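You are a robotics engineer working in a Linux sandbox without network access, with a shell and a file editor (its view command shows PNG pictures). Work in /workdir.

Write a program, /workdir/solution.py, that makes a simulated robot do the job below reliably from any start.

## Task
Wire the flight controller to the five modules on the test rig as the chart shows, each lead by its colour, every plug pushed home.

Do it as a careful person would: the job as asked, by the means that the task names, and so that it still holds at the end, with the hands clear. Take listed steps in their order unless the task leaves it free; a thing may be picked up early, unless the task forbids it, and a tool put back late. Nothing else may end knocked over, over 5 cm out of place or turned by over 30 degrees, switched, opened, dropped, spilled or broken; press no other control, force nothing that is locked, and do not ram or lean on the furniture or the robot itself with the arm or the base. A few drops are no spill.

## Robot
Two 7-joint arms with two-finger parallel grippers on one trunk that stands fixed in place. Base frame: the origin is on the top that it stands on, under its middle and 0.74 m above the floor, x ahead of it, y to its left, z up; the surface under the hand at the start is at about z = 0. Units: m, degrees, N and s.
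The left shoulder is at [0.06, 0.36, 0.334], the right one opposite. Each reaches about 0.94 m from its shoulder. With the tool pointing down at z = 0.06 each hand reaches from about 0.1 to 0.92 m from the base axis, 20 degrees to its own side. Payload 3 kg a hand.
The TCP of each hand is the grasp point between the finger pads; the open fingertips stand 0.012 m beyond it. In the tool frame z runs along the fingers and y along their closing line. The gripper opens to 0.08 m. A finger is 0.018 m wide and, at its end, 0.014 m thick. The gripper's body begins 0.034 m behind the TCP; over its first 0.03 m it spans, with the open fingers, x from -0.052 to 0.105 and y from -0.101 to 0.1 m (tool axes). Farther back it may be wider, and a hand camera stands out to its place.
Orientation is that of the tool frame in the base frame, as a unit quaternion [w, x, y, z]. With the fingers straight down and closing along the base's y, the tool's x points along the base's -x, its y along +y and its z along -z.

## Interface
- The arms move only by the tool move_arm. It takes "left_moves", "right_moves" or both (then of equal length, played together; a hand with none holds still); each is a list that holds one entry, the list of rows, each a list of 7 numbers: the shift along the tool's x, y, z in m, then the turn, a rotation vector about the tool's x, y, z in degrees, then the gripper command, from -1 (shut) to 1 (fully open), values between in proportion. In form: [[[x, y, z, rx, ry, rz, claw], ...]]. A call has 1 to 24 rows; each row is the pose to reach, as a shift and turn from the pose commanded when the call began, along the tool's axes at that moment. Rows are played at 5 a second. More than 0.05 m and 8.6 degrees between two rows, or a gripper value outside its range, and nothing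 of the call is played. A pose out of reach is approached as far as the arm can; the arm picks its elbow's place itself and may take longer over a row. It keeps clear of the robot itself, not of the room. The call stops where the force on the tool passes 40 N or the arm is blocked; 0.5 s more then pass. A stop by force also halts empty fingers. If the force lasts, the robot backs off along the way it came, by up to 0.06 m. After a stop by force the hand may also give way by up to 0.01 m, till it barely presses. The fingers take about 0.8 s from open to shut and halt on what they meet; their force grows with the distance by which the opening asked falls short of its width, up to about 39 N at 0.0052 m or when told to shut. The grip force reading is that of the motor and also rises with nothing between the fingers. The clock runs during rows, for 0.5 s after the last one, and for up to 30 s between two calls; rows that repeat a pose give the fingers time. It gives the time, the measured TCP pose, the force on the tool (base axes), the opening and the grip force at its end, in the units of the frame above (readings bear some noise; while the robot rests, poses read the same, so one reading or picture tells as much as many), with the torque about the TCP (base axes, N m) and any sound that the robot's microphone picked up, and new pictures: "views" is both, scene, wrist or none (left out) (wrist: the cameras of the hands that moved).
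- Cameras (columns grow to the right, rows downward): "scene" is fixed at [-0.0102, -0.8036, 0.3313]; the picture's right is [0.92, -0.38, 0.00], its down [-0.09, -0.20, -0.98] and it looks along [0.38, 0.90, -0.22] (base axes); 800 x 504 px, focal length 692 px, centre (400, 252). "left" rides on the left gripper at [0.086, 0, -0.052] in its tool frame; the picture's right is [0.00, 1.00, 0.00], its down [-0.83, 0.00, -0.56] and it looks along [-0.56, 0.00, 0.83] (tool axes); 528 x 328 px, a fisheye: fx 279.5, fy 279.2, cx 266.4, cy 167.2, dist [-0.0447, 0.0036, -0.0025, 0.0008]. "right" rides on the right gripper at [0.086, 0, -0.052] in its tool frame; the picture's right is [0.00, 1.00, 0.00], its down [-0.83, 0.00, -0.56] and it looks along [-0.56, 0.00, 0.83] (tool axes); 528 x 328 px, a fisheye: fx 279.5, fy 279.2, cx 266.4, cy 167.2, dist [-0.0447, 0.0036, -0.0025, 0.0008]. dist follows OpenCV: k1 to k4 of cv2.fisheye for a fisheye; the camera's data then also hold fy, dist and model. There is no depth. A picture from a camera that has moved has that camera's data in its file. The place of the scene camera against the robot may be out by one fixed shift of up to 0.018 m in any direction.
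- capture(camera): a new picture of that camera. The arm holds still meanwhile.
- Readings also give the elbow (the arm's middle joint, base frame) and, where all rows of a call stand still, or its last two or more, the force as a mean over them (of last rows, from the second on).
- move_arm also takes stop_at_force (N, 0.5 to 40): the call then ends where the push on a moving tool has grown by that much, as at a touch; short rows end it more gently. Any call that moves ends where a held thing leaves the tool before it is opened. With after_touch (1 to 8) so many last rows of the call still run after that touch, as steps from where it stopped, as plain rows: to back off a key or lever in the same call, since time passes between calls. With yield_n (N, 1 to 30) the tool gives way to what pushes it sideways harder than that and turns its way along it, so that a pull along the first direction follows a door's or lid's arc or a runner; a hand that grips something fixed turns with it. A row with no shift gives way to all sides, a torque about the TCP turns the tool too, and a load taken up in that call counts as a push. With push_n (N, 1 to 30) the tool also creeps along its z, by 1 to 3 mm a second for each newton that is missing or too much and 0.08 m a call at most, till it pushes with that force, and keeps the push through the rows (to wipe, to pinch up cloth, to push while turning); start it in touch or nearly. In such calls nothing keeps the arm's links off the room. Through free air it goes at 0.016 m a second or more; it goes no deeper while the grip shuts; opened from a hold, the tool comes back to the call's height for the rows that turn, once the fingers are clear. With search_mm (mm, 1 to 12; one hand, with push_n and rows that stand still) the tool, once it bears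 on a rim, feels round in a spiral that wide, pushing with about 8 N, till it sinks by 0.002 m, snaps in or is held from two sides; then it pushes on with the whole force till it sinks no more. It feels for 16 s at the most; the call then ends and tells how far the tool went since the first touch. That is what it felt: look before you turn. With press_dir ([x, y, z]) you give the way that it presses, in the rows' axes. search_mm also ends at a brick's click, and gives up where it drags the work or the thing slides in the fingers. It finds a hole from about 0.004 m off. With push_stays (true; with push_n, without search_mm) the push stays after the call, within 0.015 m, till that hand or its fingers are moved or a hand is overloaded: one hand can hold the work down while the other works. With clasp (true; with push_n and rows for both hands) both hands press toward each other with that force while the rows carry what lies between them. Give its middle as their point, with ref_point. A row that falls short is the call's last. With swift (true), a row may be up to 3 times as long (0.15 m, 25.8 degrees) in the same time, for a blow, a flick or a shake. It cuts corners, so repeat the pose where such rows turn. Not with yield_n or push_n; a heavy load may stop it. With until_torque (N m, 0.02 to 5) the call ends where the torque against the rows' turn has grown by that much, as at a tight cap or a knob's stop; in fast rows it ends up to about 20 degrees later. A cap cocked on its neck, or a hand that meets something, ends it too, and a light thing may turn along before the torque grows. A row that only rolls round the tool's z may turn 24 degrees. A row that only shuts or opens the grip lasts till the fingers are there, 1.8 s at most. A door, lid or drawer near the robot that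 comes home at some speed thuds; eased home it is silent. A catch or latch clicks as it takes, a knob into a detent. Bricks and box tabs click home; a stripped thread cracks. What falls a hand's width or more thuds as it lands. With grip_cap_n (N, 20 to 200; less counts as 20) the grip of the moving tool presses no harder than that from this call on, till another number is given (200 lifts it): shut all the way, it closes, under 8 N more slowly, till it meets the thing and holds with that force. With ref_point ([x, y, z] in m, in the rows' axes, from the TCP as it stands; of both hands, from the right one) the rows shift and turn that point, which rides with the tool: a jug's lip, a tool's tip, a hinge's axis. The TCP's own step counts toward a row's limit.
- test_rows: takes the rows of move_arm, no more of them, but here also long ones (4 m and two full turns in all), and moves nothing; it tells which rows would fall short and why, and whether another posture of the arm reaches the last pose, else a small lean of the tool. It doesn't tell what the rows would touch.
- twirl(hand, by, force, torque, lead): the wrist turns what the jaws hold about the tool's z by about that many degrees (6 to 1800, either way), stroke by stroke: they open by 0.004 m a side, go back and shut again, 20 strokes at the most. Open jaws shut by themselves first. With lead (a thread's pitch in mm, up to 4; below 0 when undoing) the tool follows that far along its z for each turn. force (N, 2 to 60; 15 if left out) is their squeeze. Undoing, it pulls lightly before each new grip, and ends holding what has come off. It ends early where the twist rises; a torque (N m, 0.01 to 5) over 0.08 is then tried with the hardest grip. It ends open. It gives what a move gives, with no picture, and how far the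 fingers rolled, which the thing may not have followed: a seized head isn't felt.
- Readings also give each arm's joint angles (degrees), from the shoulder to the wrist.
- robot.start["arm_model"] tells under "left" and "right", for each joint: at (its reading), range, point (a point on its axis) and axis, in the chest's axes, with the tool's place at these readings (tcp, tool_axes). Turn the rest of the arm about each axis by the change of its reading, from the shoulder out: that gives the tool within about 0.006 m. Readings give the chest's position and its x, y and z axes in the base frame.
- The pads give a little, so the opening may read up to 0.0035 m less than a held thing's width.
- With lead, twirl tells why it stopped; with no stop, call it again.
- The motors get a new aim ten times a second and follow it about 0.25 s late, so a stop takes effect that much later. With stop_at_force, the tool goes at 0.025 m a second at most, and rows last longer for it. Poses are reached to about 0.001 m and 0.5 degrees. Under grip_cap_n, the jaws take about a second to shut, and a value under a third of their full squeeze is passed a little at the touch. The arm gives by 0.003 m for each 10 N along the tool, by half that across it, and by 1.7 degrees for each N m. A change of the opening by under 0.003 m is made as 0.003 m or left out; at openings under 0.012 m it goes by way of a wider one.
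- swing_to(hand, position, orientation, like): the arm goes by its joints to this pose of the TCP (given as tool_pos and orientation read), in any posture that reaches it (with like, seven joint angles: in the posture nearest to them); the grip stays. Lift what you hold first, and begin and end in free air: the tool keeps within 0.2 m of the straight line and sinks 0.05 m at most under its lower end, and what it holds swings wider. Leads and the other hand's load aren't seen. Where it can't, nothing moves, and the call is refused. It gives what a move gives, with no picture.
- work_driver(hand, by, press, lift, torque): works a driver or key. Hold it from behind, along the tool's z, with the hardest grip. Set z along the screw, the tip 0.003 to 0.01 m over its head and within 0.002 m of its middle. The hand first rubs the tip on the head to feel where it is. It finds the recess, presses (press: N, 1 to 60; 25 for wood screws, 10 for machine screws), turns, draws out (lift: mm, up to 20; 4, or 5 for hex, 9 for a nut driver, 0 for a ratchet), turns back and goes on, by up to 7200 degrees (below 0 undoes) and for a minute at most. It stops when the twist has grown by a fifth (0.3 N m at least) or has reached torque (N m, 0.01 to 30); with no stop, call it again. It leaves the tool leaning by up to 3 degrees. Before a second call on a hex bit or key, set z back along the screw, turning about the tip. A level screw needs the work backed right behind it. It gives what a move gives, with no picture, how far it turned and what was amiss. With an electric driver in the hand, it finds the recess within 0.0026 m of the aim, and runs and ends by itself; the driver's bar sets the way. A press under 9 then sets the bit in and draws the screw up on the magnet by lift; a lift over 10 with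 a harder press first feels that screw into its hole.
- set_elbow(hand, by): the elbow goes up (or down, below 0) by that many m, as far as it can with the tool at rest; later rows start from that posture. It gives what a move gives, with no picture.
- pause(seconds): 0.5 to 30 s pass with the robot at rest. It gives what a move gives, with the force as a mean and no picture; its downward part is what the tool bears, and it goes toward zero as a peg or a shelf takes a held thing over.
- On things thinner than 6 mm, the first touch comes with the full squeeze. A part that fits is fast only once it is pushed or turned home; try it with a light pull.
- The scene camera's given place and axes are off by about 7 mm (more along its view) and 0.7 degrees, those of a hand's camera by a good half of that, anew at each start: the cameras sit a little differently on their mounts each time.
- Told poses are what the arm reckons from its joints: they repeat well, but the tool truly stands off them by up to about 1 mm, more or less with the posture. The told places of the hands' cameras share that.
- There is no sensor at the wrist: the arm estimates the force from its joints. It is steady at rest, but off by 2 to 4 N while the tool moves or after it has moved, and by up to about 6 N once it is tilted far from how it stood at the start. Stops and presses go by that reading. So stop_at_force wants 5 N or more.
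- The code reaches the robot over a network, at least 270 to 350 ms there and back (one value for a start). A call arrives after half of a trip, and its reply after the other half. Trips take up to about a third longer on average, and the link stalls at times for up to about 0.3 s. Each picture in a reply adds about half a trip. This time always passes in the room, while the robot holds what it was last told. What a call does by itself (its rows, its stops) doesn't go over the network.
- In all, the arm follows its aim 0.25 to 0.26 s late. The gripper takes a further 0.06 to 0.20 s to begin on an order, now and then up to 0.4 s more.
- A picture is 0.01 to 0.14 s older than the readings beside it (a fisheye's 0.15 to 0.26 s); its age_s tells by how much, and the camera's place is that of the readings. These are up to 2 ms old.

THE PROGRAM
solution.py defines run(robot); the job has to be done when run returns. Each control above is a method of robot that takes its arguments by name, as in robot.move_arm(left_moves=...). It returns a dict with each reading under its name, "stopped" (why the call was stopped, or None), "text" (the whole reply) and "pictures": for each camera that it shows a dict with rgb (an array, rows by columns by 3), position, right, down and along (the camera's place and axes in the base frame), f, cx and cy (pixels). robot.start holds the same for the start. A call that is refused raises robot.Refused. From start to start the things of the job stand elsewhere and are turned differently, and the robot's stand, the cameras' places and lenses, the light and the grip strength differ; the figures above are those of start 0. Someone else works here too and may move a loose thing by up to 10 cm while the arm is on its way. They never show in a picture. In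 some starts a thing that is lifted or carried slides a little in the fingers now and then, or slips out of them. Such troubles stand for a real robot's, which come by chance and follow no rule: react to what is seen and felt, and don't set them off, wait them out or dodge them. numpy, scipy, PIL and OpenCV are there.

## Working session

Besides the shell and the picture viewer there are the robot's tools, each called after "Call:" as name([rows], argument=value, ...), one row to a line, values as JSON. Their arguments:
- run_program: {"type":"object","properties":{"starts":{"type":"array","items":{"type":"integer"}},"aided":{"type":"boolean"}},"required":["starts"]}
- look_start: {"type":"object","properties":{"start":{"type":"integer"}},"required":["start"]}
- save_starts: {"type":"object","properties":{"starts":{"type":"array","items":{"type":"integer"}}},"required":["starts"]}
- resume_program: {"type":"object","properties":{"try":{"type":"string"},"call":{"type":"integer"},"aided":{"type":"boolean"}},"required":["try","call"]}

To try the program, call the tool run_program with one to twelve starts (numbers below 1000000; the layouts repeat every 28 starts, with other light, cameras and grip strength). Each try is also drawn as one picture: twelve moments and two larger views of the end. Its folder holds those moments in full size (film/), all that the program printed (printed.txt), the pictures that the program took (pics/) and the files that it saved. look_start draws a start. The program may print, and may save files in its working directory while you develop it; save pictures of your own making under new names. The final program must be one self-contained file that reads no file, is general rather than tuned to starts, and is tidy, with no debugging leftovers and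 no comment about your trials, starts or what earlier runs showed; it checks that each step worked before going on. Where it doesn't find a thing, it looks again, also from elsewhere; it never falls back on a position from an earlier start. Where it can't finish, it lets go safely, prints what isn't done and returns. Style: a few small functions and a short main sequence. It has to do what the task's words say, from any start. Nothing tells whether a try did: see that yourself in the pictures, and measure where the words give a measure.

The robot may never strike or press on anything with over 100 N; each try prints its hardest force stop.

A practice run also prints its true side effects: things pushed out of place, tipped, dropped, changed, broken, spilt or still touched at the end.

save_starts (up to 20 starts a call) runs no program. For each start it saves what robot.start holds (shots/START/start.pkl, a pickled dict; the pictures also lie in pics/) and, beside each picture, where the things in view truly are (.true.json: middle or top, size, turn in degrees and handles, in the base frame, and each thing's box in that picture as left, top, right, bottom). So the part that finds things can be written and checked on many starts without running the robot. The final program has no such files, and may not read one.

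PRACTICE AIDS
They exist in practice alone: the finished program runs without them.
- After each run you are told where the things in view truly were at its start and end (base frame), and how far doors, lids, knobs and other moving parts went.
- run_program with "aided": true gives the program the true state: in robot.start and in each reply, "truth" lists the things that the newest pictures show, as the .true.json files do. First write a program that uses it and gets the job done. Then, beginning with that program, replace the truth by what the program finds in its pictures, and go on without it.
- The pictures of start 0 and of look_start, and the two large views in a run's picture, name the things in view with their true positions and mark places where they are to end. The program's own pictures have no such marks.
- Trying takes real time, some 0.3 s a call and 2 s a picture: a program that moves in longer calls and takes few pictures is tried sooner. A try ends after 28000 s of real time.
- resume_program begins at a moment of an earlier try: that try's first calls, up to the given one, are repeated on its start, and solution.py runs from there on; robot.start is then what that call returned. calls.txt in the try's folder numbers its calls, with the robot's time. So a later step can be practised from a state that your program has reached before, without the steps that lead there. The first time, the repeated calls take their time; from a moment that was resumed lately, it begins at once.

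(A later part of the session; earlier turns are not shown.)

```bash
cd /workdir && cat dev/parts/c_table.py dev/parts/d_hand.py
```

```text
# ---------------------------------------------------------------- plugs on the table

Plug = namedtuple("Plug", "colour x y heading score z", defaults=(0.0, HALF_HEIGHT))

BODY = grid(np.linspace(-0.0115, 0.0115, 9), np.linspace(-0.0075, 0.0075, 6))
AROUND = np.vstack([grid(np.linspace(-0.012, 0.012, 9), (-0.0115, 0.0115)),
                    grid((-0.0155, 0.0155), (-0.008, -0.0065, 0.0065, 0.008))])
RELIEF = grid((-0.0155, -0.017, -0.0185), (-0.001, 0.001))
CORD = grid((-0.024, -0.027, -0.030), (-0.001, 0.001))


def laid(rows, points):
    """The points of a plug's frame on the table, for each row of x, y and heading."""
    rows = np.atleast_2d(rows)
    turned = np.exp(1j * np.radians(rows[:, 2:])) * (points[:, 0] + 1j * points[:, 1])
    return np.stack([rows[:, :1] + turned.real, rows[:, 1:2] + turned.imag], -1)


def other_than(colour):
    return [other for other in LEADS if other != colour]


class Table:
    """A map of the colours on the table, put together from views that look down."""

    def __init__(self, views, low, high, cell):
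        self.low, self.cell = np.array(low), cell
        x, y = np.meshgrid(*(np.arange(a, b, cell) for a, b in zip(low, high)), indexing="ij")
        points = np.stack([x, y, np.full_like(x, HALF_HEIGHT)], -1)
        distance = np.array([np.where(view.sees(points), abs(y - view.camera[1, 3]), np.inf)
                             for view in views])
        open_table = np.isfinite(distance.min(0)) & ((x < -0.012) | (abs(y) > RIG_END + 0.03))
        nearest = distance.argmin(0)
        self.maps = {colour: open_table * np.choose(
            nearest, [view.sample(view.mask(colour), points) for view in views])
            for colour in (*LEADS, "black")}

    def cells(self, places):
        return np.moveaxis((places - self.low) / self.cell, -1, 0)

    def read(self, colour, places):
        return ndimage.map_coordinates(self.maps[colour], self.cells(places), order=1)

    def likeness(self, colour, rows):
        def share(name, points):
            return self.read(name, laid(rows, points)).mean(1)
        return (share(colour, BODY) - 0.7 * share(colour, AROUND)
                + 0.25 * share("black", RELIEF) + 0.15 * share(colour, CORD))

    def plugs(self, colour):
        """The loose plugs of a colour, the clearest first."""
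        filled = ndimage.uniform_filter(self.maps[colour], round(0.018 / self.cell))
        found = []
        for _ in range(5):
            peak = np.unravel_index(filled.argmax(), filled.shape)
            if filled[peak] < 0.5:
                break
            start = [*(self.low + np.array(peak) * self.cell), 0]
            fits = [maximise(lambda rows: self.likeness(colour, rows), np.add(start, [0, 0, turn]),
                             [0.008, 0.008, 50], 200) for turn in (0, 90, 180, -90)]
            (x, y, heading), score = max(fits, key=lambda fit: fit[1])
            if score > 0.6 and all(np.hypot(x - p.x, y - p.y) > 0.015 for p in found):
                found.append(Plug(colour, x, y, (heading + 180) % 360 - 180, score))
            cv2.circle(filled, (int(peak[1]), int(peak[0])), round(0.016 / self.cell), 0, -1)
        return sorted(found, key=lambda plug: -plug.score)

    def clutter(self, plug, points, colours=LEADS):
        """The share of these points of the plug's frame that leads lie on."""
        places = laid(plug[1:4], points)[0]
        return np.max([self.read(colour, places) for colour in colours], 0).mean()

    def nearness(self, colours, places):
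        """How closely these leads pass by the places; about 1 right on a cord."""
        taken = np.max([self.maps[colour] for colour in colours], 0) > 0.15
        near = ndimage.gaussian_filter(ndimage.maximum_filter(taken, 3) * 7.0, 0.02 / self.cell)
        return ndimage.map_coordinates(near, self.cells(places), order=1)

    def lies_on(self, upper, lower):
        """How many cells of one lead fill gaps in the other's cord, as where it lies across it."""
        cells = np.argwhere((self.maps[upper] > 0.7) & (self.maps[lower] < 0.2))
        lines = laid(grid((0,), (0,), np.arange(0, 180, 10)), grid((-21, -16, -11, 11, 16, 21), (0,)))
        probes = np.moveaxis(cells[:, None, None] + lines / 1000 / self.cell, -1, 0)
        cord = ndimage.map_coordinates(ndimage.maximum_filter(self.maps[lower], 3), probes, order=1)
        return (cord.min(2).max(1) > 0.05).sum()

    def cord(self, plug):
        """Places along the cord behind a plug, 4 mm apart, headed toward the plug."""
        ahead = grid(np.arange(-0.016, 0, 0.004), (-0.001, 0, 0.001))
        turns = np.arange(-20, 21, 4)
        row, trail = np.r_[laid(plug[1:4], grid((-0.018,), (0,)))[0, 0], plug.heading], []
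        for _ in range(20):
            rows = row + np.outer(turns, [0, 0, 1])
            scores = self.read(plug.colour, laid(rows, ahead)).mean(1) - 0.003 * abs(turns)
            if scores.max() < 0.15:
                break
            row = rows[scores.argmax()]
            row[:2] = laid(row, grid((-0.004,), (0,)))[0, 0]
            trail.append(Plug(plug.colour, *row))
        return trail


# ---------------------------------------------------------------- picking up and laying down

Grasp = namedtuple("Grasp", "hand tilt turn")
# A lead is lifted by one plug till the hand is over top; its other plug comes down at landing.
Hoist = namedtuple("Hoist", "top landing")

HAND_OUTLINE = np.vstack([grid((-0.052,), np.linspace(-0.04, 0.04, 5), (-0.034, -0.1)),
                          grid((-0.042, 0.042), (-0.07, 0.07), (-0.034, -0.1)),
                          grid((-0.033, 0.033), (-0.1, 0.1), (-0.034, -0.1)),
                          grid((0.105,), (-0.03, 0.03), (-0.05,)),
                          grid((-0.009, 0.009), (-0.032, 0.032), (0.012,))])
FINGER = grid(np.linspace(-0.012, 0.008, 11), np.linspace(0.013, 0.028, 8))
CARRY_Z = 0.075
HOIST_Z = 0.48


def beside_rig(x, y):
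    return abs(y) > RIG_END + (0.03 if x > 0.04 else 0.1)


def grasp_pose(plug, grasp, gap=0.0015, along=0.0):
    """The hand's pose round a plug, with the fingertips this far above its underside."""
    sin, cos = np.sin(np.radians(grasp.tilt)), np.cos(np.radians(grasp.tilt))
    place = [along - 0.003 - 0.012 * sin, 0, 0.012 * cos + 0.009 * abs(sin) + gap - HALF_HEIGHT]
    return pose([plug.x, plug.y, plug.z], plug.heading + grasp.turn) @ tool(place, 0, grasp.tilt)


def clear_of_rig(hand_pose, seated):
    """Whether the hand keeps off the modules and its fingers off the plugs in these sockets."""
    x, y, z = apply(hand_pose, HAND_OUTLINE).T
    on_rig = ((abs(y) < np.where(x < 0.07, RIG_END, 0.25)) & (z < 0.15)
              & (x > np.where(z > 0.065, 0.003, -0.005)))
    x, y, _ = apply(hand_pose, grid((-0.009, 0.009), np.linspace(-0.03, 0.03, 7), (0.006,))).T
    return not on_rig.any() and not any(((x > -0.03) & (abs(y - SOCKETS[index].y) < 0.012)).any()
                                        for index in seated)


def crowding(table, plug, along=0.0, inward=0.0):
    """How much of the place for each finger is taken by leads."""
    return np.array([table.clutter(plug, (FINGER + [along, -inward, 0]) * [1, side, 1])
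                     for side in (1, -1)])


def covered(table, plug):
    return table.clutter(plug, BODY * 0.9, other_than(plug.colour)) > 0.04


def look_closely(arms, hand, plug):
    """Finds the plug again from right above it."""
    x = min(plug.x + 0.05, 0.16 if beside_rig(plug.x, plug.y) else 0.0)
    arms.take_turn(hand, x, plug.y)
    view, = arms.look({hand: tool([x, plug.y, 0.15], 0, np.interp(x, [0.09, 0.16], [-22, -12]))})
    table = Table([view], (plug.x - 0.11, plug.y - 0.11), (plug.x + 0.11, plug.y + 0.11), 0.0008)
    near = [p for p in table.plugs(plug.colour) if np.hypot(p.x - plug.x, p.y - plug.y) < 0.012]
    note("close", table=table, plugs=near, plug=plug, views=[view])  # DEV
    if not near:
        raise Setback(f"the {plug.colour} plug is no longer where it was")
    return near[0], table


def above(hand_pose):
    """The same pose higher up: over the aerials near the rig, but low near the shoulders."""
    x, y, _ = hand_pose[:3, 3]
    return frame([x, y, np.interp(x, [-0.13, -0.08], [0.08, 0.16])], hand_pose[:3, :3])


def close_on(arms, hand, down, goal, opening):
    """Comes down with the fingers so far open, slides along to the goal and shuts them."""
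    arms.openings[hand] = opening
    there = (arms.move({hand: above(down)})
             and arms.move({hand: frame([*down[:2, 3], 0.065], down[:3, :3])}, step=0.025, rest=1)
             and arms.move({hand: moved(down, [0, 0, 0.01])}, stop_at_force=12)
             and arms.move({hand: down}, step=0.003, stop_at_force=12)
             and (down is goal or arms.move({hand: goal}, step=0.004, stop_at_force=12)))
    if not there:
        raise Setback("something was in the way of the fingers")
    arms.grip(hand, 0)


def holds_plug(arms, hand):
    return abs(arms.width(hand) - 0.0172) < 0.0013


def tip_over(arms, plug, grasp, seated, toward_rig):
    """Rolls a plug off its narrow side with the pad of one open finger, which rises as it pushes."""
    arms.grip(grasp.hand, 0.04)
    side = 1 if (arms.at(grasp.hand)[0, 1] > 0) == toward_rig else -1
    for across, gap in ((0.011, 0.008), (0.027, 0.021), (0.036, 0.016)):
        goal = grasp_pose(plug, grasp._replace(tilt=0), gap, 0.003) @ pose([0, across * side, 0])
        if not (clear_of_rig(goal, seated) and arms.move({grasp.hand: goal}, step=0.003, stop_at_force=8)):
            break


def pick(arms, plug, grasp, table, seated, tries):
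    """Grips the plug by its sides, pushing aside a lead that lies on it; gives its frame in the hand."""
    crowded = crowding(table, plug).max() > 0.02
    gap, entry = 0.005 if crowded else 0.0015, 0.0
    down = goal = grasp_pose(plug, grasp, gap)
    if covered(table, plug):
        entries = [along for along in np.arange(-0.045, 0.04, 0.005)
                   if clear_of_rig(grasp_pose(plug, grasp, gap, along), seated)]
        entry = min(entries, key=lambda a: crowding(table, plug, a).sum() + abs(a), default=0.0)
        down = grasp_pose(plug, grasp, gap, entry)
    note("pick", grasp=grasp, gap=gap, entry=round(entry, 3), crowd=crowding(table, plug).round(2))  # DEV
    close_on(arms, grasp.hand, down, goal, (0.025 if crowded else 0.03) + 0.028 * abs(np.sin(np.radians(grasp.turn))))
    note("gripped", width=arms.width(grasp.hand), hand=grasp.hand, plug=plug, grasp=grasp)  # DEV
    if not holds_plug(arms, grasp.hand):
        tip_over(arms, plug, grasp, seated, tries % 2 == 1)
        raise Setback(f"the fingers did not close on the {plug.colour} plug's sides")
    lying = pose([plug.x, plug.y, plug.z], plug.heading + grasp.turn)
    held = np.linalg.inv(arms.at(grasp.hand)) @ lying
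    held[1, 3] = 0
    if entry < -0.004:
        arms.shift(grasp.hand, lying[:3, :3] @ [-0.03, 0, 0.002], step=0.005)
    return held


def off_rig(hand_pose, z):
    """The pose at another height, drawn back from the rig's face unless it is beside the rig."""
    x, y, _ = hand_pose[:3, 3]
    return frame([x if beside_rig(x, y) else min(x, -0.055), y, z], hand_pose[:3, :3])


def laying_out(landing, goal):
    """Poses that set a hanging plug down and draw its cord out toward the goal, so it falls flat."""
    x, y = off_rig(goal, 0)[:2, 3] - landing
    line = pose([*landing, 0], np.degrees(np.arctan2(y, x)))
    return [line @ frame([along, 0, z], goal[:3, :3])
            for along, z in ((0.015, HOIST_Z), (0.015, 0.42), (0.125, 0.36), (0.2, 0.29))]


def carry_path(start, goal, hoist=None):
    """Up and over the goal; with hoist, the whole lead is lifted and laid out again."""
    x, y = start[:2, 3]
    path = [frame([x, y, CARRY_Z], start[:3, :3])]
    if hoist:
        path += [off_rig(start, 0.12), frame([*hoist.top, HOIST_Z], start[:3, :3]),
                 *laying_out(hoist.landing, goal), off_rig(goal, 0.16)]
    elif x > (room_to_turn := np.interp(start[1, 1], [0.3, 1], [-0.12, -0.065])):
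        path.append(frame([room_to_turn, y, CARRY_Z], start[:3, :3]))
    return path + [off_rig(goal, CARRY_Z)]


def carry(arms, hand, path):
    width = arms.width(hand)
    for goal in path:
        there = arms.move({hand: goal}, stop_at_force=12)
        if arms.width(hand) < width - 0.002:
            raise Setback("the lead slipped out of the fingers")
        if not there and (arms.reading["stopped"] or goal is path[-1]):
            raise Setback("the hand did not get to where the lead goes")
    note("carried", hand=hand)  # DEV


def lay_down(arms, hand, goal, hoist=None):
    carry(arms, hand, carry_path(arms.at(hand), goal, hoist))
    arms.move({hand: moved(goal, [0, 0, 0.015])}, stop_at_force=8)
    arms.move({hand: goal}, step=0.002, stop_at_force=7)


def let_go(arms, hand):
    """Opens the fingers, lower down if they hold a lead in the air, and rises clear of the leads."""
    if arms.openings[hand] == 0:
        if arms.width(hand) > 0.002 and arms.at(hand)[2, 3] > 0.05:
            arms.move({hand: off_rig(arms.at(hand), 0.022)}, step=0.005, stop_at_force=8)
        arms.grip(hand, min(arms.width(hand) + 0.008, 0.08))
    x, y, z = arms.at(hand)[:3, 3]
    if z < 0.06:
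        arms.move({hand: moved(arms.at(hand), [-0.008 * (x > -0.05), 0, 0.035])}, step=0.008)
    arms.openings[hand] = 0.045
    top = off_rig(arms.at(hand), min(above(arms.at(hand))[2, 3], 0.13))
    for _ in range(4):
        if arms.move({hand: top}, stop_at_force=9) or not arms.reading["stopped"]:
            break
        top = off_rig(moved(top, [0.012, 0, 0]), top[2, 3])
    arms.move({hand: above(arms.at(hand))})


def cord_holds(table, plug, seated, spot):
    """Poses of a hand that pinches the plug's cord, pulls it out and lays it down; best first."""
    stretch = grid(np.linspace(-0.01, 0.01, 9), (-0.003, 0, 0.003))
    holds = []
    for (count, place), turn, tilt, way in product(enumerate(table.cord(plug)), (0, 20, -20, 40, -40),
                                                   (0, 15, -12), (0, 180)):
        out = pose([0, 0, 0], place.heading)[:3, :3] @ [-0.04, 0, 0.004]
        out[0] = min(out[0], -0.01)
        place = place._replace(heading=(place.heading + turn + way + 180) % 360 - 180)
        start = grasp_pose(place, Grasp(None, tilt, 0), 0.0007, 0.003)
        if count > 0 and abs(place.heading) < 110 and clear_of_rig(start, seated):
            cost = (4 * crowding(table, place, 0.002, 0.007).sum() + 0.02 * count
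                    + 4 * table.clutter(place, stretch, other_than(plug.colour))
                    + 0.005 * (abs(turn) + abs(tilt)) + 0.003 * way)
            yaw = 100 * np.sign(place.heading) - spot.heading if way else 0
            end = grasp_pose(spot, Grasp(None, tilt, yaw), 0.004, 0 if way else -0.022 - 0.004 * count)
            holds.append((cost, start, moved(start, out), end))
    return [hold[1:] for hold in sorted(holds, key=lambda hold: hold[0])]


def tow(arms, hand, start, out, end):
    close_on(arms, hand, start, start, 0.014)
    note("pinched", width=arms.width(hand), start=start[:3, 3], end=end[:3, 3])  # DEV
    if not 0.001 < arms.width(hand) < 0.0065:
        raise Setback("the fingers did not close on the cord")
    carry(arms, hand, [out])
    lay_down(arms, hand, end)


# ---------------------------------------------------------------- pushing a plug in

def fit_held(view, colour, expected):
    """A held plug's frame, from its black sleeve and its far top edge, or None."""
    mask = view.mask("pale" if colour == "white" else colour)
    value = view.rgb.max(2)
    arc = np.radians(np.linspace(-10, 190, 15))
    ring = np.stack([0 * arc, np.cos(arc), np.sin(arc)], 1)
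    backs = grid((-HALF_LENGTH,), np.arange(-0.003, 0.003, 0.00015), np.arange(-0.009, 0.009, 0.00015))

    def round_sleeve(image, radius):
        return view.sample(image, apply(expected, backs[:, None] + ring * (RELIEF_RADIUS + radius)))

    inside, outside = round_sleeve(value, -0.0005), round_sleeve(value, 0.0005)
    darkness = 1 - round_sleeve(value, -0.0009).mean(1) / (round_sleeve(value, 0.0012).mean(1) + 0.01)
    sleeves = (outside - inside).mean(1) * ramp(darkness, 0, 0.6) * round_sleeve(mask, 0.0015).mean(1)
    back = backs[sleeves.argmax()]

    plugs = [expected @ pose(back, 0, pitch) @ pose([HALF_LENGTH, 0, 0]) for pitch in np.arange(-24, 24, 0.2)]
    edge = grid((HALF_LENGTH,), np.linspace(-0.005, 0.005, 9), HALF_HEIGHT + np.array([-12, -4, 4, 12]) / 1e4)
    places = np.array([apply(plug, edge) for plug in plugs]).reshape(-1, 9, 4, 3)
    steps = [np.diff(view.sample(np.ascontiguousarray(channel), places[:, :, 1:3]))[..., 0].mean(1)
             for channel in cv2.split(view.rgb)]
    below, _, _, above = view.sample(mask, places).mean(1).T
    edges = np.linalg.norm(steps, axis=0) * below * (1 - above) ** 2
    note("held", back=back[1:] * 1000, pitch=edges.argmax() * 0.2 - 24, dark=darkness[sleeves.argmax()], sleeve=sleeves.max(), edge=edges.max(), views=[view], colour=colour, expected=expected)  # DEV
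    if darkness[sleeves.argmax()] < 0.3 or edges.max() < 0.03:
        return None
    return plugs[edges.argmax()]


def holding(held, place):
    """The hand's pose that puts the plug level with its tip at place."""
    return pose(np.subtract(place, [TIP, 0, 0])) @ np.linalg.inv(held)


def lean(held):
    return np.degrees(np.arcsin(held[2, 0]))


def sight(arms, hand, colour, index, held):
    """Sees plug and socket in one picture; gives the plug's frame in the hand and the hole."""
    seen = None
    for drop in (0.001, -0.001, 0.002):
        low = socket_place(index) - [0.017, 0, 0.00044 * lean(held) + drop]
        view, = arms.look({hand: holding(held, low)}, step=0.008)
        if not holds_plug(arms, hand):
            raise Setback("the plug slipped out of the fingers")
        seen = fit_held(view, colour, arms.at(hand) @ held)
        hole = find_socket(view, socket_place(index), 0.004)
        note("sight", hole=None if hole is None else (hole - socket_place(index)) * 1000, hand=hand, seen=seen)  # DEV
        if seen is not None:
            held = np.linalg.inv(arms.at(hand)) @ seen
            if not SOCKETS[index].tilt <= lean(held) < 36:
                raise Setback(f"the {colour} plug has turned in the fingers")
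            if hole is not None:
                return held, hole
    return held, socket_place(index)


def feel(arms, hand, index, held):
    """Touches the wall under the socket with the tip, to learn how far it stands out."""
    wall = socket_place(index) - [0, 0, 0.011]
    arms.move({hand: holding(held, wall - [0.014, 0, 0])}, step=0.005)
    touched = not arms.shift(hand, [0.023, 0, 0], step=0.001, stop_at_force=6)
    depth = apply(arms.at(hand) @ held, [TIP, 0, 0])[0]
    note("feel", touched=touched, depth=depth * 1000)  # DEV
    arms.shift(hand, [-0.012, 0, 0], step=0.004)
    if not touched or depth > 0.006:
        raise Setback("the plug has slid back in the fingers")
    return held @ pose([-depth, 0, 0])


def push(arms, hand, held, hole):
    """Lines the plug up and pushes it in step by step; tells whether it snapped home."""
    before = holding(held, hole - [0.003, 0, 0])
    arms.move({hand: holding(held, hole - [0.009, 0, 0])}, step=0.005)
    for _ in range(2):
        arms.move({hand: before}, step=0.003, rest=1)
        if np.linalg.norm((arms.at(hand) - before)[1:3, 3]) < 0.0004:
            break
    return press(arms, hand, held, 0.006)


def press(arms, hand, held, first):
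    """Pushes the plug on step by step; tells whether it snapped home."""
    free, latched = arms.force(hand), arms.latched
    for step in (first, *[0.0025] * 12):
        arms.shift(hand, [step, 0, 0], step=0.001)
        depth = apply(arms.at(hand) @ held, [TIP, 0, 0])[0]
        force = free[0] - arms.force(hand)[0]
        note("push", depth=depth * 1000, force=arms.force(hand) - free, snap=arms.latched > latched)  # DEV
        if arms.latched > latched:
            arms.shift(hand, [0.001, 0, 0])
            break
        if force > 34 or arms.reading["stopped"] or (force > 17 and depth < 0.002):
            break
    arms.shift(hand, [arms.force(hand)[0] * 0.0003, 0, 0], step=0.003)
    return arms.latched > latched


def plug_in(arms, hand, colour, index, held):
    for attempt, nudge in enumerate(((0, 0), (0, 0), (0, -1), (0, 1), (1, 0), (-1, 0))):
        seen, hole = sight(arms, hand, colour, index, held)
        if attempt or abs(apply(np.linalg.inv(held) @ seen, [TIP, 0, 0])[2]) > 0.002:
            seen, hole = sight(arms, hand, colour, index, feel(arms, hand, index, seen))
        held = seen
        if push(arms, hand, held, hole + np.array([0, *nudge]) * 0.0013):
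            arms.grip(hand, 0.025)
            return
        arms.shift(hand, [-0.018, 0, 0], step=0.003)
    raise Setback(f"the {colour} plug did not go into {SOCKETS[index].name}")
```

```bash
cd /workdir && cat dev/parts/e_plan.py dev/parts/z_dev.py dev/build.py dev/t6.py dev/tl.py dev/mkx.py dev/ed.py
```

```text
# ---------------------------------------------------------------- what to do next

# A plug goes into its socket or, without one, onto the spot.
Step = namedtuple("Step", "plug grasp socket spot hoist")


def standing_out(view, colour, index):
    """How far the back of a plug in this socket stands from the face, or None without a plug."""
    xs = np.arange(-0.008, -0.05, -0.0005)
    top = grid(xs, (-0.006, -0.005, 0.005, 0.006), (HALF_HEIGHT,)) + socket_place(index)
    fill = view.sample(view.mask(colour), top).reshape(len(xs), -1).mean(1)
    if fill[(xs < -0.012) & (xs > -0.022)].mean() < 0.6:
        return None
    return -xs[np.argmax((fill < 0.5) & (xs < -0.02))]


def survey(arms, wiring, elsewhere):
    """Looks down; gives the table's map and how far the plugs seen in their sockets stand out."""
    x, y, z, tilt = ((-0.03, 0, 0.26, -30), (-0.1, 0.04, 0.26, -15),
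                     (-0.08, -0.04, 0.3, -28))[elsewhere % 3]
    stations = {hand: {"middle": tool([x, y + 0.12 * side, z], 0, tilt),
                       "end": tool([x, y + 0.35 * side, z], 0, tilt),
                       "beside": tool([0.05, y + 0.48 * side, z], 0, -10)}
                for hand, side in SIDES.items()}
    for hand in sorted(SIDES, key=lambda hand: SIDES[hand] * arms.at(hand)[1, 3]):
        arms.swing(hand, stations[hand]["end"])
    arms.openings = {hand: 0.08 for hand in SIDES}
    views = []
    for left, right in (("middle", "beside"), ("beside", "middle"), ("end", "end")):
        views += arms.look({"left": stations["left"][left], "right": stations["right"][right]})
    table = Table(views, (-0.36, -0.62), (0.22, 0.62), 0.0015)
    outs = [standing_out(min(views, key=lambda v: abs(v.camera[1, 3] - SOCKETS[index].y)), colour, index)
            for index, colour in enumerate(wiring)]
    note("survey", table=table, views=views, outs=[o and round(o * 1000, 1) for o in outs], wiring=wiring, latched=arms.latched)  # DEV
    return table, {index: out for index, out in enumerate(outs) if out is not None}


def tilts_for(index):
    """The leans of the hand that suit a socket, or laying a plug down; the best first."""
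    if index is None:
        return [4, -10, 14, -20, 25]
    return [tilt for tilt in (12, 0, 22, 25) if tilt >= SOCKETS[index].tilt + 3]


def at_socket(index, tilt=None):
    """The hand's pose when it has pushed a plug into this socket."""
    tilt = tilts_for(index)[0] if tilt is None else tilt
    return tool(socket_place(index) + [-0.017, 0, 0.008], 0, tilt)


def target(step):
    """The hand's pose at the end of the step."""
    if step.socket is not None:
        return at_socket(step.socket, step.grasp.tilt)
    turn = 100 * np.sign(step.grasp.turn) if abs(step.grasp.turn) > 90 else 0
    return grasp_pose(step.spot, step.grasp._replace(turn=turn))


def route(step):
    start, goal = grasp_pose(step.plug, step.grasp), target(step)
    return [above(start), start, *carry_path(start, goal, step.hoist), goal]


class Planner:
    """So that no loose plug gets shut in under a lead that is plugged in, the leads are first
    laid beside the rig, the topmost first, and then fetched and wired one by one."""

    def __init__(self, arms, table, wiring, seated):
        self.arms, self.table, self.seated = arms, table, seated
        self.ends = {c: [i for i, colour in enumerate(wiring) if colour == c] for c in LEADS}
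        self.empty = {c: [i for i in self.ends[c] if i not in seated] for c in LEADS}
        self.unwired = [c for c in LEADS if self.empty[c]]
        self.loose = {c: plugs[:len(self.empty[c])] for c in self.unwired
                      if (plugs := [p for p in table.plugs(c) if not self.in_socket(p)])}
        self.in_front = [c for c, plugs in self.loose.items() if len(self.empty[c]) == 2
                         and not any(plug.x > 0.04 for plug in plugs)]
        self.spots = cache(self.spots)

    def in_socket(self, plug):
        return any(np.hypot(plug.x + 0.01, plug.y - SOCKETS[index].y) < 0.02
                   for index in self.ends[plug.colour] if index in self.seated)

    def other_end(self, plug):
        others = [(p.x, p.y) for p in self.loose[plug.colour] if p != plug]
        others += [(-0.034, SOCKETS[i].y) for i in self.ends[plug.colour] if i in self.seated]
        return others[0] if others else (min(plug.x - 0.05, -0.15), plug.y)

    def next_lead(self, failures):
        """A lead that is half wired, else one to be laid aside, else the next from the middle out."""
        def rank(colour):
            outer = max(abs(SOCKETS[index].y) for index in self.ends[colour])
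            burden = sum(min(max(self.table.lies_on(other, colour)
                                 - self.table.lies_on(colour, other), 0), 8)
                         for other in self.loose if other != colour) / 8
            if len(self.empty[colour]) == 1:
                return burden
            if colour in self.in_front:
                return 10 + burden - outer - 0.3 * any(abs(p.y) > RIG_END for p in self.loose[colour])
            return 20 + burden + outer

        return min(self.loose, key=lambda colour: rank(colour) + 15 * (len(failures[colour]) // 6))

    def own_socket(self, plug):
        """The socket that leaves the lead untwisted: its cord keeps the curl that it lay in."""
        def curl(end):
            x, y = np.subtract(self.other_end(end), end[1:3])
            return np.sin(np.arctan2(y, x) - np.radians(end.heading))

        right = sum(curl(end) if end == plug else -curl(end) for end in self.loose[plug.colour]) > 0
        return self.ends[plug.colour][int(right)]

    def spots(self, colour, index, y, anchor, swerve=0.0):
        """Places near y for a plug on its way to a socket, each with the trouble of fetching it.
        The lead's other end is at anchor; swerve is how far its cord turns the plug away from it."""
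        rows = grid(np.arange(-0.23, -0.09, 0.015), y + np.arange(-0.12, 0.13, 0.02))
        ways = rows[:, :2] - anchor
        rows[:, 2] = swerve * np.degrees(np.arctan2(ways[:, 1], ways[:, 0]))
        spans = np.linalg.norm(ways, axis=1)
        track = [rows[:, :2] + ways * share for share in ((-0.1, 0, 0.08, 0.16) if swerve else (0,))]
        costs = (3 * self.table.nearness(other_than(colour), np.array(track)).max(0)
                 + 2 * abs(rows[:, 1] - y) + 60 * abs(spans - spans.clip(0.235 if swerve else 0.08, 0.28))
                 + 2 * ramp(rows[:, 0] + self.arms.rig[0, 3], 0.3, 0.18) ** 2)
        spots = []
        for cost, row in zip(costs, rows):
            strain = min(self.arms.strain(hand, [tool([*row[:2], CARRY_Z], row[2], tilt), at_socket(index, tilt)])
                         for hand, tilt in product(SIDES, tilts_for(index)[:2]))
            spots.append((cost + strain, Plug(colour, *row)))
        return sorted(spots)

    def free_spot(self, plug, y):
        return self.spots(plug.colour, self.empty[plug.colour][0], y, self.other_end(plug))[0]

    def landing(self, colour, hand, first):
        """The trouble of plugging one end in with this hand, and the best place for the other end."""
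        second, = set(self.ends[colour]) - {first}
        spots = self.spots(colour, second, SOCKETS[second].y, (-0.055, SOCKETS[first].y), 0.5)
        return min((cost + self.arms.strain(hand, laying_out(spot[1:3], at_socket(first))), spot[1:3])
                   for cost, spot in spots[:40])

    def hoisting(self, plug, hand, landing):
        """The trouble and the way of lifting a lead so that its other plug is dragged little."""
        ideal = laid([*self.other_end(plug), plug.heading], grid((0.085,), (0,)))[0, 0]
        top = self.arms.within(hand, (min(ideal[0], 0), ideal[1]), 0)
        return 10 * np.linalg.norm(top - ideal), Hoist(tuple(top), landing)

    def parking(self, plug, hand):
        """The trouble and the step of laying a lead beside the rig, on this hand's side."""
        places = grid((0.13,), SIDES[hand] * np.arange(0.44, 0.565, 0.01))[:, :2]
        costs = 6 * self.table.nearness(other_than(plug.colour), places) + 8 * (abs(places[:, 1]) - 0.44)
        x, y = places[costs.argmin()]
        first = self.own_socket(plug)
        later = self.landing(plug.colour, hand, first)[0] + min(
            self.arms.strain(hand, [off_rig(at_socket(first, tilt), CARRY_Z), at_socket(first, tilt)])
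            for tilt in tilts_for(first))
        drag, hoist = self.hoisting(plug, hand, (x - 0.3, y - 0.03 * SIDES[hand]))
        return costs.min() + min(later, 8) + drag, Step(plug, None, None, Plug(plug.colour, x, y, 0), hoist)

    def first_end(self, plug, hand, first):
        """The trouble and the step of plugging one end in, the other landing before its socket."""
        cost, landing = self.landing(plug.colour, hand, first)
        drag, hoist = self.hoisting(plug, hand, landing)
        return cost + drag + 10 * (first != self.own_socket(plug)), Step(plug, None, first, None, hoist)

    def aims(self, plug, hand):
        """What this hand might do with the plug, each with its trouble."""
        empty = self.empty[plug.colour]
        if len(empty) == 1:
            cost, spot = self.free_spot(plug, SOCKETS[empty[0]].y)
            return [(0, Step(plug, None, empty[0], None, None)), (cost + 3, Step(plug, None, None, spot, None))]
        cost, step = self.parking(plug, hand)
        if plug.colour in self.in_front and len(self.in_front) > 1:
            return [(cost, step)]
        aims = [self.first_end(plug, hand, first) for first in empty]
        return aims + [(cost + 4, step)] * (plug.colour in self.in_front)

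    def steps(self, colour, failed):
        """The ways to go on with a lead, the best first; those like one that failed come later."""
        found = []
        for plug, hand in product(self.loose[colour], SIDES):
            hemmed = 3 * covered(self.table, plug) + 2 * crowding(self.table, plug).sum() + abs(plug.heading) / 90
            for cost, aim in self.aims(plug, hand):
                turns = list(dict.fromkeys(-np.clip(plug.heading, -turn, turn) for turn in (0, 12, 25)))
                if aim.spot and not aim.hoist and abs(plug.heading) > 90:
                    turns.append(-180 * np.sign(plug.heading))
                for (count, tilt), turn in product(enumerate(tilts_for(aim.socket)), turns):
                    step = aim._replace(grasp=Grasp(hand, tilt, turn))
                    if clear_of_rig(grasp_pose(plug, step.grasp), self.seated):
                        found.append((cost + hemmed + 0.15 * count + min(abs(turn), 40) / 30
                                      + self.arms.strain(hand, route(step))
                                      + sum(alike(step, other) for other in failed if other), step))
        found.sort(key=lambda option: option[0])
        note("options", best=[(round(c, 1), s) for c, s in found[:1]], loose=[p for v in self.loose.values() for p in v])  # DEV
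        return [step for cost, step in found if self.arms.strain(step.grasp.hand, route(step)) < 12]


def alike(step, other):
    same_plug = np.hypot(step.plug.x - other.plug.x, step.plug.y - other.plug.y) < 0.02
    return same_plug * (0.5 + 0.5 * (step.grasp.hand == other.grasp.hand)
                        + 0.5 * (step.grasp == other.grasp) + 0.5 * (step.socket == other.socket))


# ---------------------------------------------------------------- the job

def bring(arms, planner, step, plug, table, tries):
    """Picks the plug up and plugs it in or lays it down."""
    hand = step.grasp.hand
    try:
        held = pick(arms, plug, step.grasp, table, planner.seated, tries)
        if step.socket is None:
            return lay_down(arms, hand, target(step), step.hoist)
        goal = holding(held, socket_place(step.socket) - [0.017, 0, 0])
        carry(arms, hand, carry_path(arms.at(hand), goal, step.hoist))
        try:
            plug_in(arms, hand, plug.colour, step.socket, held)
        except Setback:
            if holds_plug(arms, hand):
                _, spot = planner.free_spot(step.plug, SOCKETS[step.socket].y)
                lay_down(arms, hand, grasp_pose(spot, step.grasp._replace(turn=0)))
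            raise
        planner.seated.add(step.socket)
    finally:
        let_go(arms, hand)


def pull_clear(arms, planner, plug):
    """Tows a plug that cannot be gripped where it lies to a free spot, by the cord."""
    _, spot = planner.free_spot(plug, plug.y)
    near = grasp_pose(plug, Grasp(None, 0, 0), along=-0.04)
    for hand in sorted(SIDES, key=lambda hand: arms.strain(hand, [near])):
        seen, table = look_closely(arms, hand, plug)
        for start, out, end in cord_holds(table, seen, planner.seated, spot)[:10]:
            if arms.reaches(hand, [above(start), start, *carry_path(out, end), end]):
                try:
                    return tow(arms, hand, start, out, end)
                finally:
                    let_go(arms, hand)
    raise Setback(f"the {plug.colour} lead offers no hold")


def advance(arms, planner, colour, failed):
    """Takes the best step with a lead that the arm can do, else tows the lead by its cord.
    failed collects the steps tried since the lead last got on."""
    steps = planner.steps(colour, failed) if len(failed) % 3 < 2 else []
    failed.append(steps[0] if steps else None)
    for (hand, plug), group in groupby(steps[:10], lambda step: (step.grasp.hand, step.plug)):
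        seen, table = look_closely(arms, hand, plug)
        for step in group:
            if arms.reaches(hand, route(step._replace(plug=seen))):
                failed[-1] = step
                note("step", step=step)  # DEV
                bring(arms, planner, step, seen, table, len(failed))
                if step.socket is not None or step.hoist:
                    failed.clear()
                return
    plugs = planner.loose[colour]
    pull_clear(arms, planner, plugs[len(failed) % len(plugs)])


def press_home(arms, colour, index, out):
    """Grips a plug that may have come loose in its socket and pushes it again."""
    plug = Plug(colour, HALF_LENGTH - out, SOCKETS[index].y, 0, z=SOCKET_Z)
    goal = grasp_pose(plug, Grasp(None, tilts_for(index)[0], 0))
    hand = min(SIDES, key=lambda hand: arms.strain(hand, [goal]))
    arms.take_turn(hand, -0.06, plug.y)
    arms.openings[hand] = 0.027
    try:
        if (arms.move({hand: moved(goal, [-0.03, 0, 0.06])})
                and arms.move({hand: moved(goal, [-0.005, 0, 0.025])}, stop_at_force=12)
                and arms.move({hand: goal}, stop_at_force=12)):
            arms.grip(hand, 0)
            if holds_plug(arms, hand):
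                press(arms, hand, np.linalg.inv(goal) @ pose([plug.x, plug.y, plug.z]), 0.0025)
            arms.grip(hand, 0.027)
    finally:
        let_go(arms, hand)


def wire(arms, wiring):
    """Works plug by plug, each time from a new look; gives the sockets that hold their plug."""
    seated, pressed, failures, misses = set(), set(), {colour: [] for colour in LEADS}, 0
    for rounds_left in range(36, -1, -1):
        table, outs = survey(arms, wiring, misses + sum(map(len, failures.values())))
        seated = set(outs) | (seated if arms.latched >= len(seated | set(outs)) else set())
        planner = Planner(arms, table, wiring, seated)
        doubtful = set(outs) - pressed if arms.latched < len(seated) else set()
        if not rounds_left or misses > 3 or (len(seated) == len(SOCKETS) and not doubtful):
            break
        if planner.loose and (len(planner.loose) == len(planner.unwired) or misses > 1):
            misses, colour = 0, planner.next_lead(failures)
            try:
                advance(arms, planner, colour, failures[colour])
            except Setback as setback:
                print(f"Trying again: {setback}.")
        elif doubtful and not planner.unwired:
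            index = max(doubtful, key=outs.get)
            pressed.add(index)
            press_home(arms, wiring[index], index, outs[index])
        else:
            misses += 1
    return seated


def run(robot):
    arms = Arms(robot)
    try:
        find_rig(arms)
        calibrate(arms)
        seated = wire(arms, read_chart(arms))
        empty = [socket.name for index, socket in enumerate(SOCKETS) if index not in seated]
        print(f"Not plugged in: {', '.join(empty)}." if empty else "All five leads are plugged in.")
    except Setback as setback:
        print(f"No lead is plugged in: {setback}.")
    for hand in SIDES:
        arms.step_aside(hand)




# DEVHOOKS
import pickle as _pk, os as _os
_LOG = []; _TXT = []; _ST = dict(n=0, arms=None)
_COL = dict(red=(255, 0, 0), yellow=(255, 255, 0), green=(0, 255, 0), blue=(60, 60, 255), white=(255, 255, 255), black=(0, 0, 0))
_print = print
def print(*a):
    _say('PRINT ' + ' '.join(map(str, a))); _print('[%d]' % _ST['n'], *a)
def _say(s):
    with open('notes.txt', 'a') as f: f.write('%3d %s\n' % (_ST['n'], s))
def _f(v):
    if isinstance(v, Plug): return '%s(%.0f,%.0f,%.0f s%.2f)' % (v.colour[0], v.x * 1e3, v.y * 1e3, v.heading, v.score)
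    if isinstance(v, Step): return '%s %s %s%s' % (_f(v.plug), _f(v.grasp), v.socket if v.spot is None else '>%.0f,%.0f' % (v.spot.x * 1e3, v.spot.y * 1e3), ' ^%.0f,%.0f' % tuple(np.array(v.hoist[1]) * 1e3) if v.hoist else '')
    if isinstance(v, Grasp): return '%s/%d/%d' % (v.hand, v.tilt, v.turn)
    if isinstance(v, np.ndarray): return '[' + ' '.join('%.3g' % (round(x, 4)) for x in v.ravel()) + ']'
    if isinstance(v, (float, np.floating)): return '%.3g' % v
    if isinstance(v, (list, tuple)): return '(' + ' '.join(map(_f, v)) + ')'
    if isinstance(v, dict): return ' '.join('%s:%s' % (k, _f(x)) for k, x in v.items())
    return str(v)
def _plain(v):
    if isinstance(v, View): return dict(hand=v.hand, camera=v.camera, pic=v.lens)
    if isinstance(v, (list, tuple)): return [_plain(x) for x in v]
    if isinstance(v, dict): return {k: _plain(x) for k, x in v.items()}
    return v
def note(tag, **k):
    arms = k.pop('arms', None); k.pop('table', None); A = _ST['arms']
    if 'hand' in k: k['at'] = A.at(k['hand'])
    if tag in ('gripped', 'survey', 'sight', 'carried'): k['J'] = ' | '.join(' '.join('%d' % a for a in A.reading[h + '_joint angles']) for h in ([k['hand']] if 'hand' in k else SIDES))
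    if tag == 'survey': k['t'] = int(A.reading['clock'])
    with open('log.pkl', 'ab') as f: _pk.dump(dict(_plain(k), tag=tag, n=_ST['n'], truth=_ST.get('truth'), rig=A.rig), f)
    _say(tag + ' ' + _f({a: b for a, b in k.items() if a not in ('views', 'expected', 'rig', 'mounts', 'wiring', 'seen', 'at', 'hand')}))
class _Proxy:
    def __init__(s, r): s._r = r; s.start = r.start; s.Refused = r.Refused; _ST['aided'] = 'truth' in r.start
    def __getattr__(s, name):
        def call(**k):
            d = getattr(s._r, name)(**k); _ST['n'] += 1
            if d.get('truth'): _ST['truth'] = d['truth']
            extra = [l[:150] for l in d['text'].split('\n') if l.startswith('heard') and 'snap' not in l or ('reach' in l or 'short' in l) and 'every row' not in l]
            if name != 'set_elbow' and (d.get('stopped') or extra): _say('   ! %s %s %s' % (name, d.get('stopped') or '', extra))
            return d
        return call
_run, _init, _move = run, Arms.__init__, Arms.move
def _init2(s, r): _init(s, r); _ST['arms'] = s
def _move2(s, goals, *a, **k):
    ok = _move(s, goals, *a, **k)
    if not ok: _say('   ! move missed ' + _f({h: (g[:3, 3], row_between(s.at(h), g), s.force(h)) for h, g in goals.items()}))
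    return ok
Arms.__init__, Arms.move = _init2, _move2
def run(robot):
    _run(_Proxy(robot))
    _print('clock', _ST['arms'].reading['clock'], 'calls', _ST['n'])
import sys,glob,re
P='/workdir/dev/parts/'
core=''.join(open(f).read() for f in sorted(glob.glob(P+'[a-e]_*.py')))
if len(sys.argv)>1 and sys.argv[1]=='final':
    out=''.join(l for l in core.splitlines(True) if not l.rstrip().endswith('# DEV'))
else:
    out=core+open(P+'z_dev.py').read()+(open(sys.argv[1]).read() if len(sys.argv)>1 else '')
compile(out,'s','exec'); open('/workdir/solution.py','w').write(out); print(len(out.splitlines()),'lines')
exec(open('/workdir/dev/lib.py').read())
WIR='blue green yellow blue red green white yellow white red'.split()
LAY=pickle.load(open('/workdir/dev/lay.pkl','rb'))
class Fake(Table):
    def __init__(s,P,seated):
        s.low=np.array([-.36,-.62]); s.cell=.0015; s.P=P; s.maps={c:np.zeros((387,827),np.float32) for c in LEADS}
        px=lambda q:((np.array(q)-s.low)/s.cell)[...,::-1].round().astype(np.int32)
        t=np.linspace(0,1,40)[:,None]
        for c in LEADS:
            ps=[p for p in P if p.colour==c]
            for p in ps: cv2.fillPoly(s.maps[c],[px(laid(p[1:4],np.array([[.013,.009],[.013,-.009],[-.013,-.009],[-.013,.009]]))[0])],1)
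            ps+=[Plug(c,-0.013,SOCKETS[i].y,0) for i in seated if WIR[i]==c]
            if len(ps)<2: continue
            for k in np.arange(0.02,0.3,0.005):
                a,b=(laid(p[1:4],np.array([[-.02,0],[-k,0]]))[0] for p in ps)
                q=(1-t)**3*a[0]+3*t*(1-t)**2*a[1]+3*t*t*(1-t)*b[1]+t**3*b[0]
                if np.linalg.norm(np.diff(q,axis=0),axis=1).sum()>0.36: break
            cv2.polylines(s.maps[c],[px(q)],False,1,2)
    def plugs(s,c): return [p for p in s.P if p.colour==c]
class R: start={}
for s,(face,yc,P) in LAY.items():
    if len(sys.argv)>1 and str(s) not in sys.argv[1:]: continue
    P=[Plug(*p) for p in P]; seated=set(); out=[]; t0=time.time()
    arms=Arms(R); arms.rig=pose([face,yc,0])
    for _ in range(20):
        pl=Planner(arms,Fake(P,seated),WIR,seated)
        if not pl.loose: break
        c=pl.next_lead({c:[] for c in LEADS}); steps=pl.steps(c,[])
        if not steps: out.append(c+' NONE'); break
        st=steps[0]; cost=NOTES[-1][1]['best'][0][0]; P.remove(st.plug); g=st.grasp; e=arms.strain(g.hand,route(st))
        if '-v' in sys.argv: print(c[0],np.round(st.plug[1:4],2),g.hand,g.tilt,int(g.turn),st.socket,cost,'%.1f'%e,' '.join('%d/%d'%(arms.posture(g.hand,q)[0]*100,arms.posture(g.hand,q)[2]) for q in route(st)))
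        if st.hoist:
            P=[p for p in P if p.colour!=c]; end=np.array(st.spot[1:3] if st.spot else (-0.055,SOCKETS[st.socket].y)); w=np.array(st.hoist[1])-end
            right=1 if pl.own_socket(st.plug)==pl.ends[c][1] else -1
            P.append(Plug(c,*st.hoist[1],135*right if st.spot else 0.5*np.degrees(np.arctan2(w[1],w[0]))))
        if st.spot: P.append(st.spot._replace(heading=25*right if st.hoist else 0))
        else: seated.add(st.socket)
        out.append((c[0] if st.spot else c[0].upper()+str(st.socket))+g.hand[0].upper()+('~' if st.hoist and st.socket not in(None,pl.own_socket(st.plug)) else '')+('' if not(st.hoist and st.spot) else '><'[right<0])+('' if g.tilt in(4,12) else str(g.tilt))+('(%d,%d)'%tuple(np.array(st.hoist[1])*100) if st.hoist and not st.spot else '')+('!%.1f'%e if e>1.5 else '')+('$%.0f'%cost if cost>4 else ''))
    print(s,'%.2f'%yc,' '.join(out),'%.0fs'%(time.time()-t0),flush=True)
import sys,re,glob
# usage: tl.py RUN [from to] : one line per cycle
d=glob.glob('/workdir/runs/'+sys.argv[1]+('*' if '_' not in sys.argv[1] else ''))[0]
a,b=(int(sys.argv[2]),int(sys.argv[3])) if len(sys.argv)>3 else (0,9999)
line='';nt=0;pu=[]
def flush():
    global line,nt,pu
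    if line: print(line+(' tests-%d'%nt if nt else ''))
    line='';nt=0
for l in open(d+'/notes.txt'):
    n=int(l.split()[0]); t=l.split(None,1)[1].strip()
    if not a<=n<=b: continue
    t=re.sub(r' s[\d.]+\)',')',t)
    if t.startswith('survey'):
        flush(); o=re.search(r'outs:\((.*?)\)',t).group(1).split(); line='%d %s L%s'%(n,''.join('.' if x=='None' else '#' for x in o),re.search(r'latched:(\S+)',t).group(1))
    elif t.startswith('options'):
        m=re.search(r'best:\(\((\S+) ',t); line+=' $'+(m.group(1) if m else 'none')
    elif t.startswith('step'): line+=' '+t[10:].replace('left','L').replace('right','R')
    elif t.startswith('refused'): line+=' REFUSED'
    elif t.startswith('pick'): line+=(' crowd'+re.search(r'crowd:(.*)',t).group(1) if '[0 0]' not in t else '')+(' e'+re.search(r'entry:(\S+)',t).group(1) if not re.search(r'entry:-?0 ',t) else '')
    elif t.startswith(('gripped','pinched')):
        w=float(re.search(r'width:(\S+)',t).group(1))*1e3
        if abs(w-17.1)>.5: line+=' %s%.1f'%(t[0],w)
    elif t.startswith('held'):
        m=re.search(r'back:\[(\S+) (\S+)\] pitch:(\S+)',t); 
        if max(abs(float(m.group(1))),abs(float(m.group(2))))>2.2 or abs(float(m.group(3)))>5: line+=' held(%s,%s,%s)'%m.groups()
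    elif t.startswith('sight') and 'None' in t: line+=' nohole'
    elif t.startswith('feel'): line+=' feel'+re.search(r'depth:(\S+)',t).group(1)
    elif t.startswith('push'):
        pu.append(t)
        if 'snap:True' in t: line+=' SNAP%d/%s'%(len(pu),re.search(r'force:\[(\S+)',t).group(1)); pu=[]
    elif t.startswith('! test_rows'): nt+=1
    elif t.startswith('! move missed'):
        m=re.search(r'missed (\w)\w+:\(\[(.*?)\] \[(.*?)\] \[(.*?)\]',t); g,w,f=([float(x) for x in m.group(i).split()] for i in (2,3,4))
        line+=' [%d>%d,%d,%d short%d F%d,%d,%d]'%(n,*[x*1e3 for x in g],1e3*sum(x*x for x in w[:3])**.5,*f)
    elif t.startswith('! move_arm'):
        if 'limit at' in t: line+=' !!'+re.search(r'limit at (\d+)',t).group(1)+'N'
        elif 'changed by' in t: line+=' !f'
        elif 'out of reach' in t: line+=' !reach('+(re.search(r': ([^:;]*); short',t) or re.search('(.)',t)).group(1)[-18:]+')'
        elif 'heard' not in t: line+=' !'+t[11:70]
        if 'heard' in t: line+=' '+re.search(r"heard[^']*",t).group(0)
    elif t.startswith('swing'): line+=' SWING'
    elif t.startswith('PRINT'): line+=' => '+t[6:].replace('Trying again: ','')[:34]
flush()
# usage: mkx.py RUN exp.py : builds solution with an experiment that knows that run's calibration
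exec(open('/workdir/dev/lib.py').read())
import subprocess
l=[l for l in load(sys.argv[1]) if l['tag']=='calibrated'][-1]
head='''
def resumed(robot):
    arms = Arms(_Proxy(robot)); arms.rig = np.array(%r); arms.mounts = {k: np.array(v) for k, v in %r.items()}
    return arms
WIRING = 'blue green yellow blue red green white yellow white red'.split()
def plug_truth(arms, colour, camera='scene'):
    d = arms.robot.capture(camera=camera); T = d.get('truth'); T = T['things'] if isinstance(T, dict) else T
    out = []
    for t in T or []:
        if t['name'] == colour + ' plug':
            p = apply(np.linalg.inv(arms.rig), t['centre']) * 1000
            out.append('(%%d,%%d,%%d yaw%%s tilt%%s z%%s)' %% (*p, t.get('yaw'), t.get('tilt'), t.get('foot_top_z')))
    return ' '.join(out)
'''%(l['rig'].tolist(),{k:v.tolist() for k,v in l['mounts'].items()})
open('/tmp/x.py','w').write(head+open(sys.argv[2]).read())
subprocess.run(['python3','/workdir/dev/build.py','/tmp/x.py'])
def sub(p,*pairs):
    p='/workdir/dev/parts/'+p; s=open(p).read()
    for a,b in pairs:
        assert s.count(a)==1,(p,a,s.count(a))
        s=s.replace(a,b)
    open(p,'w').write(s)
```

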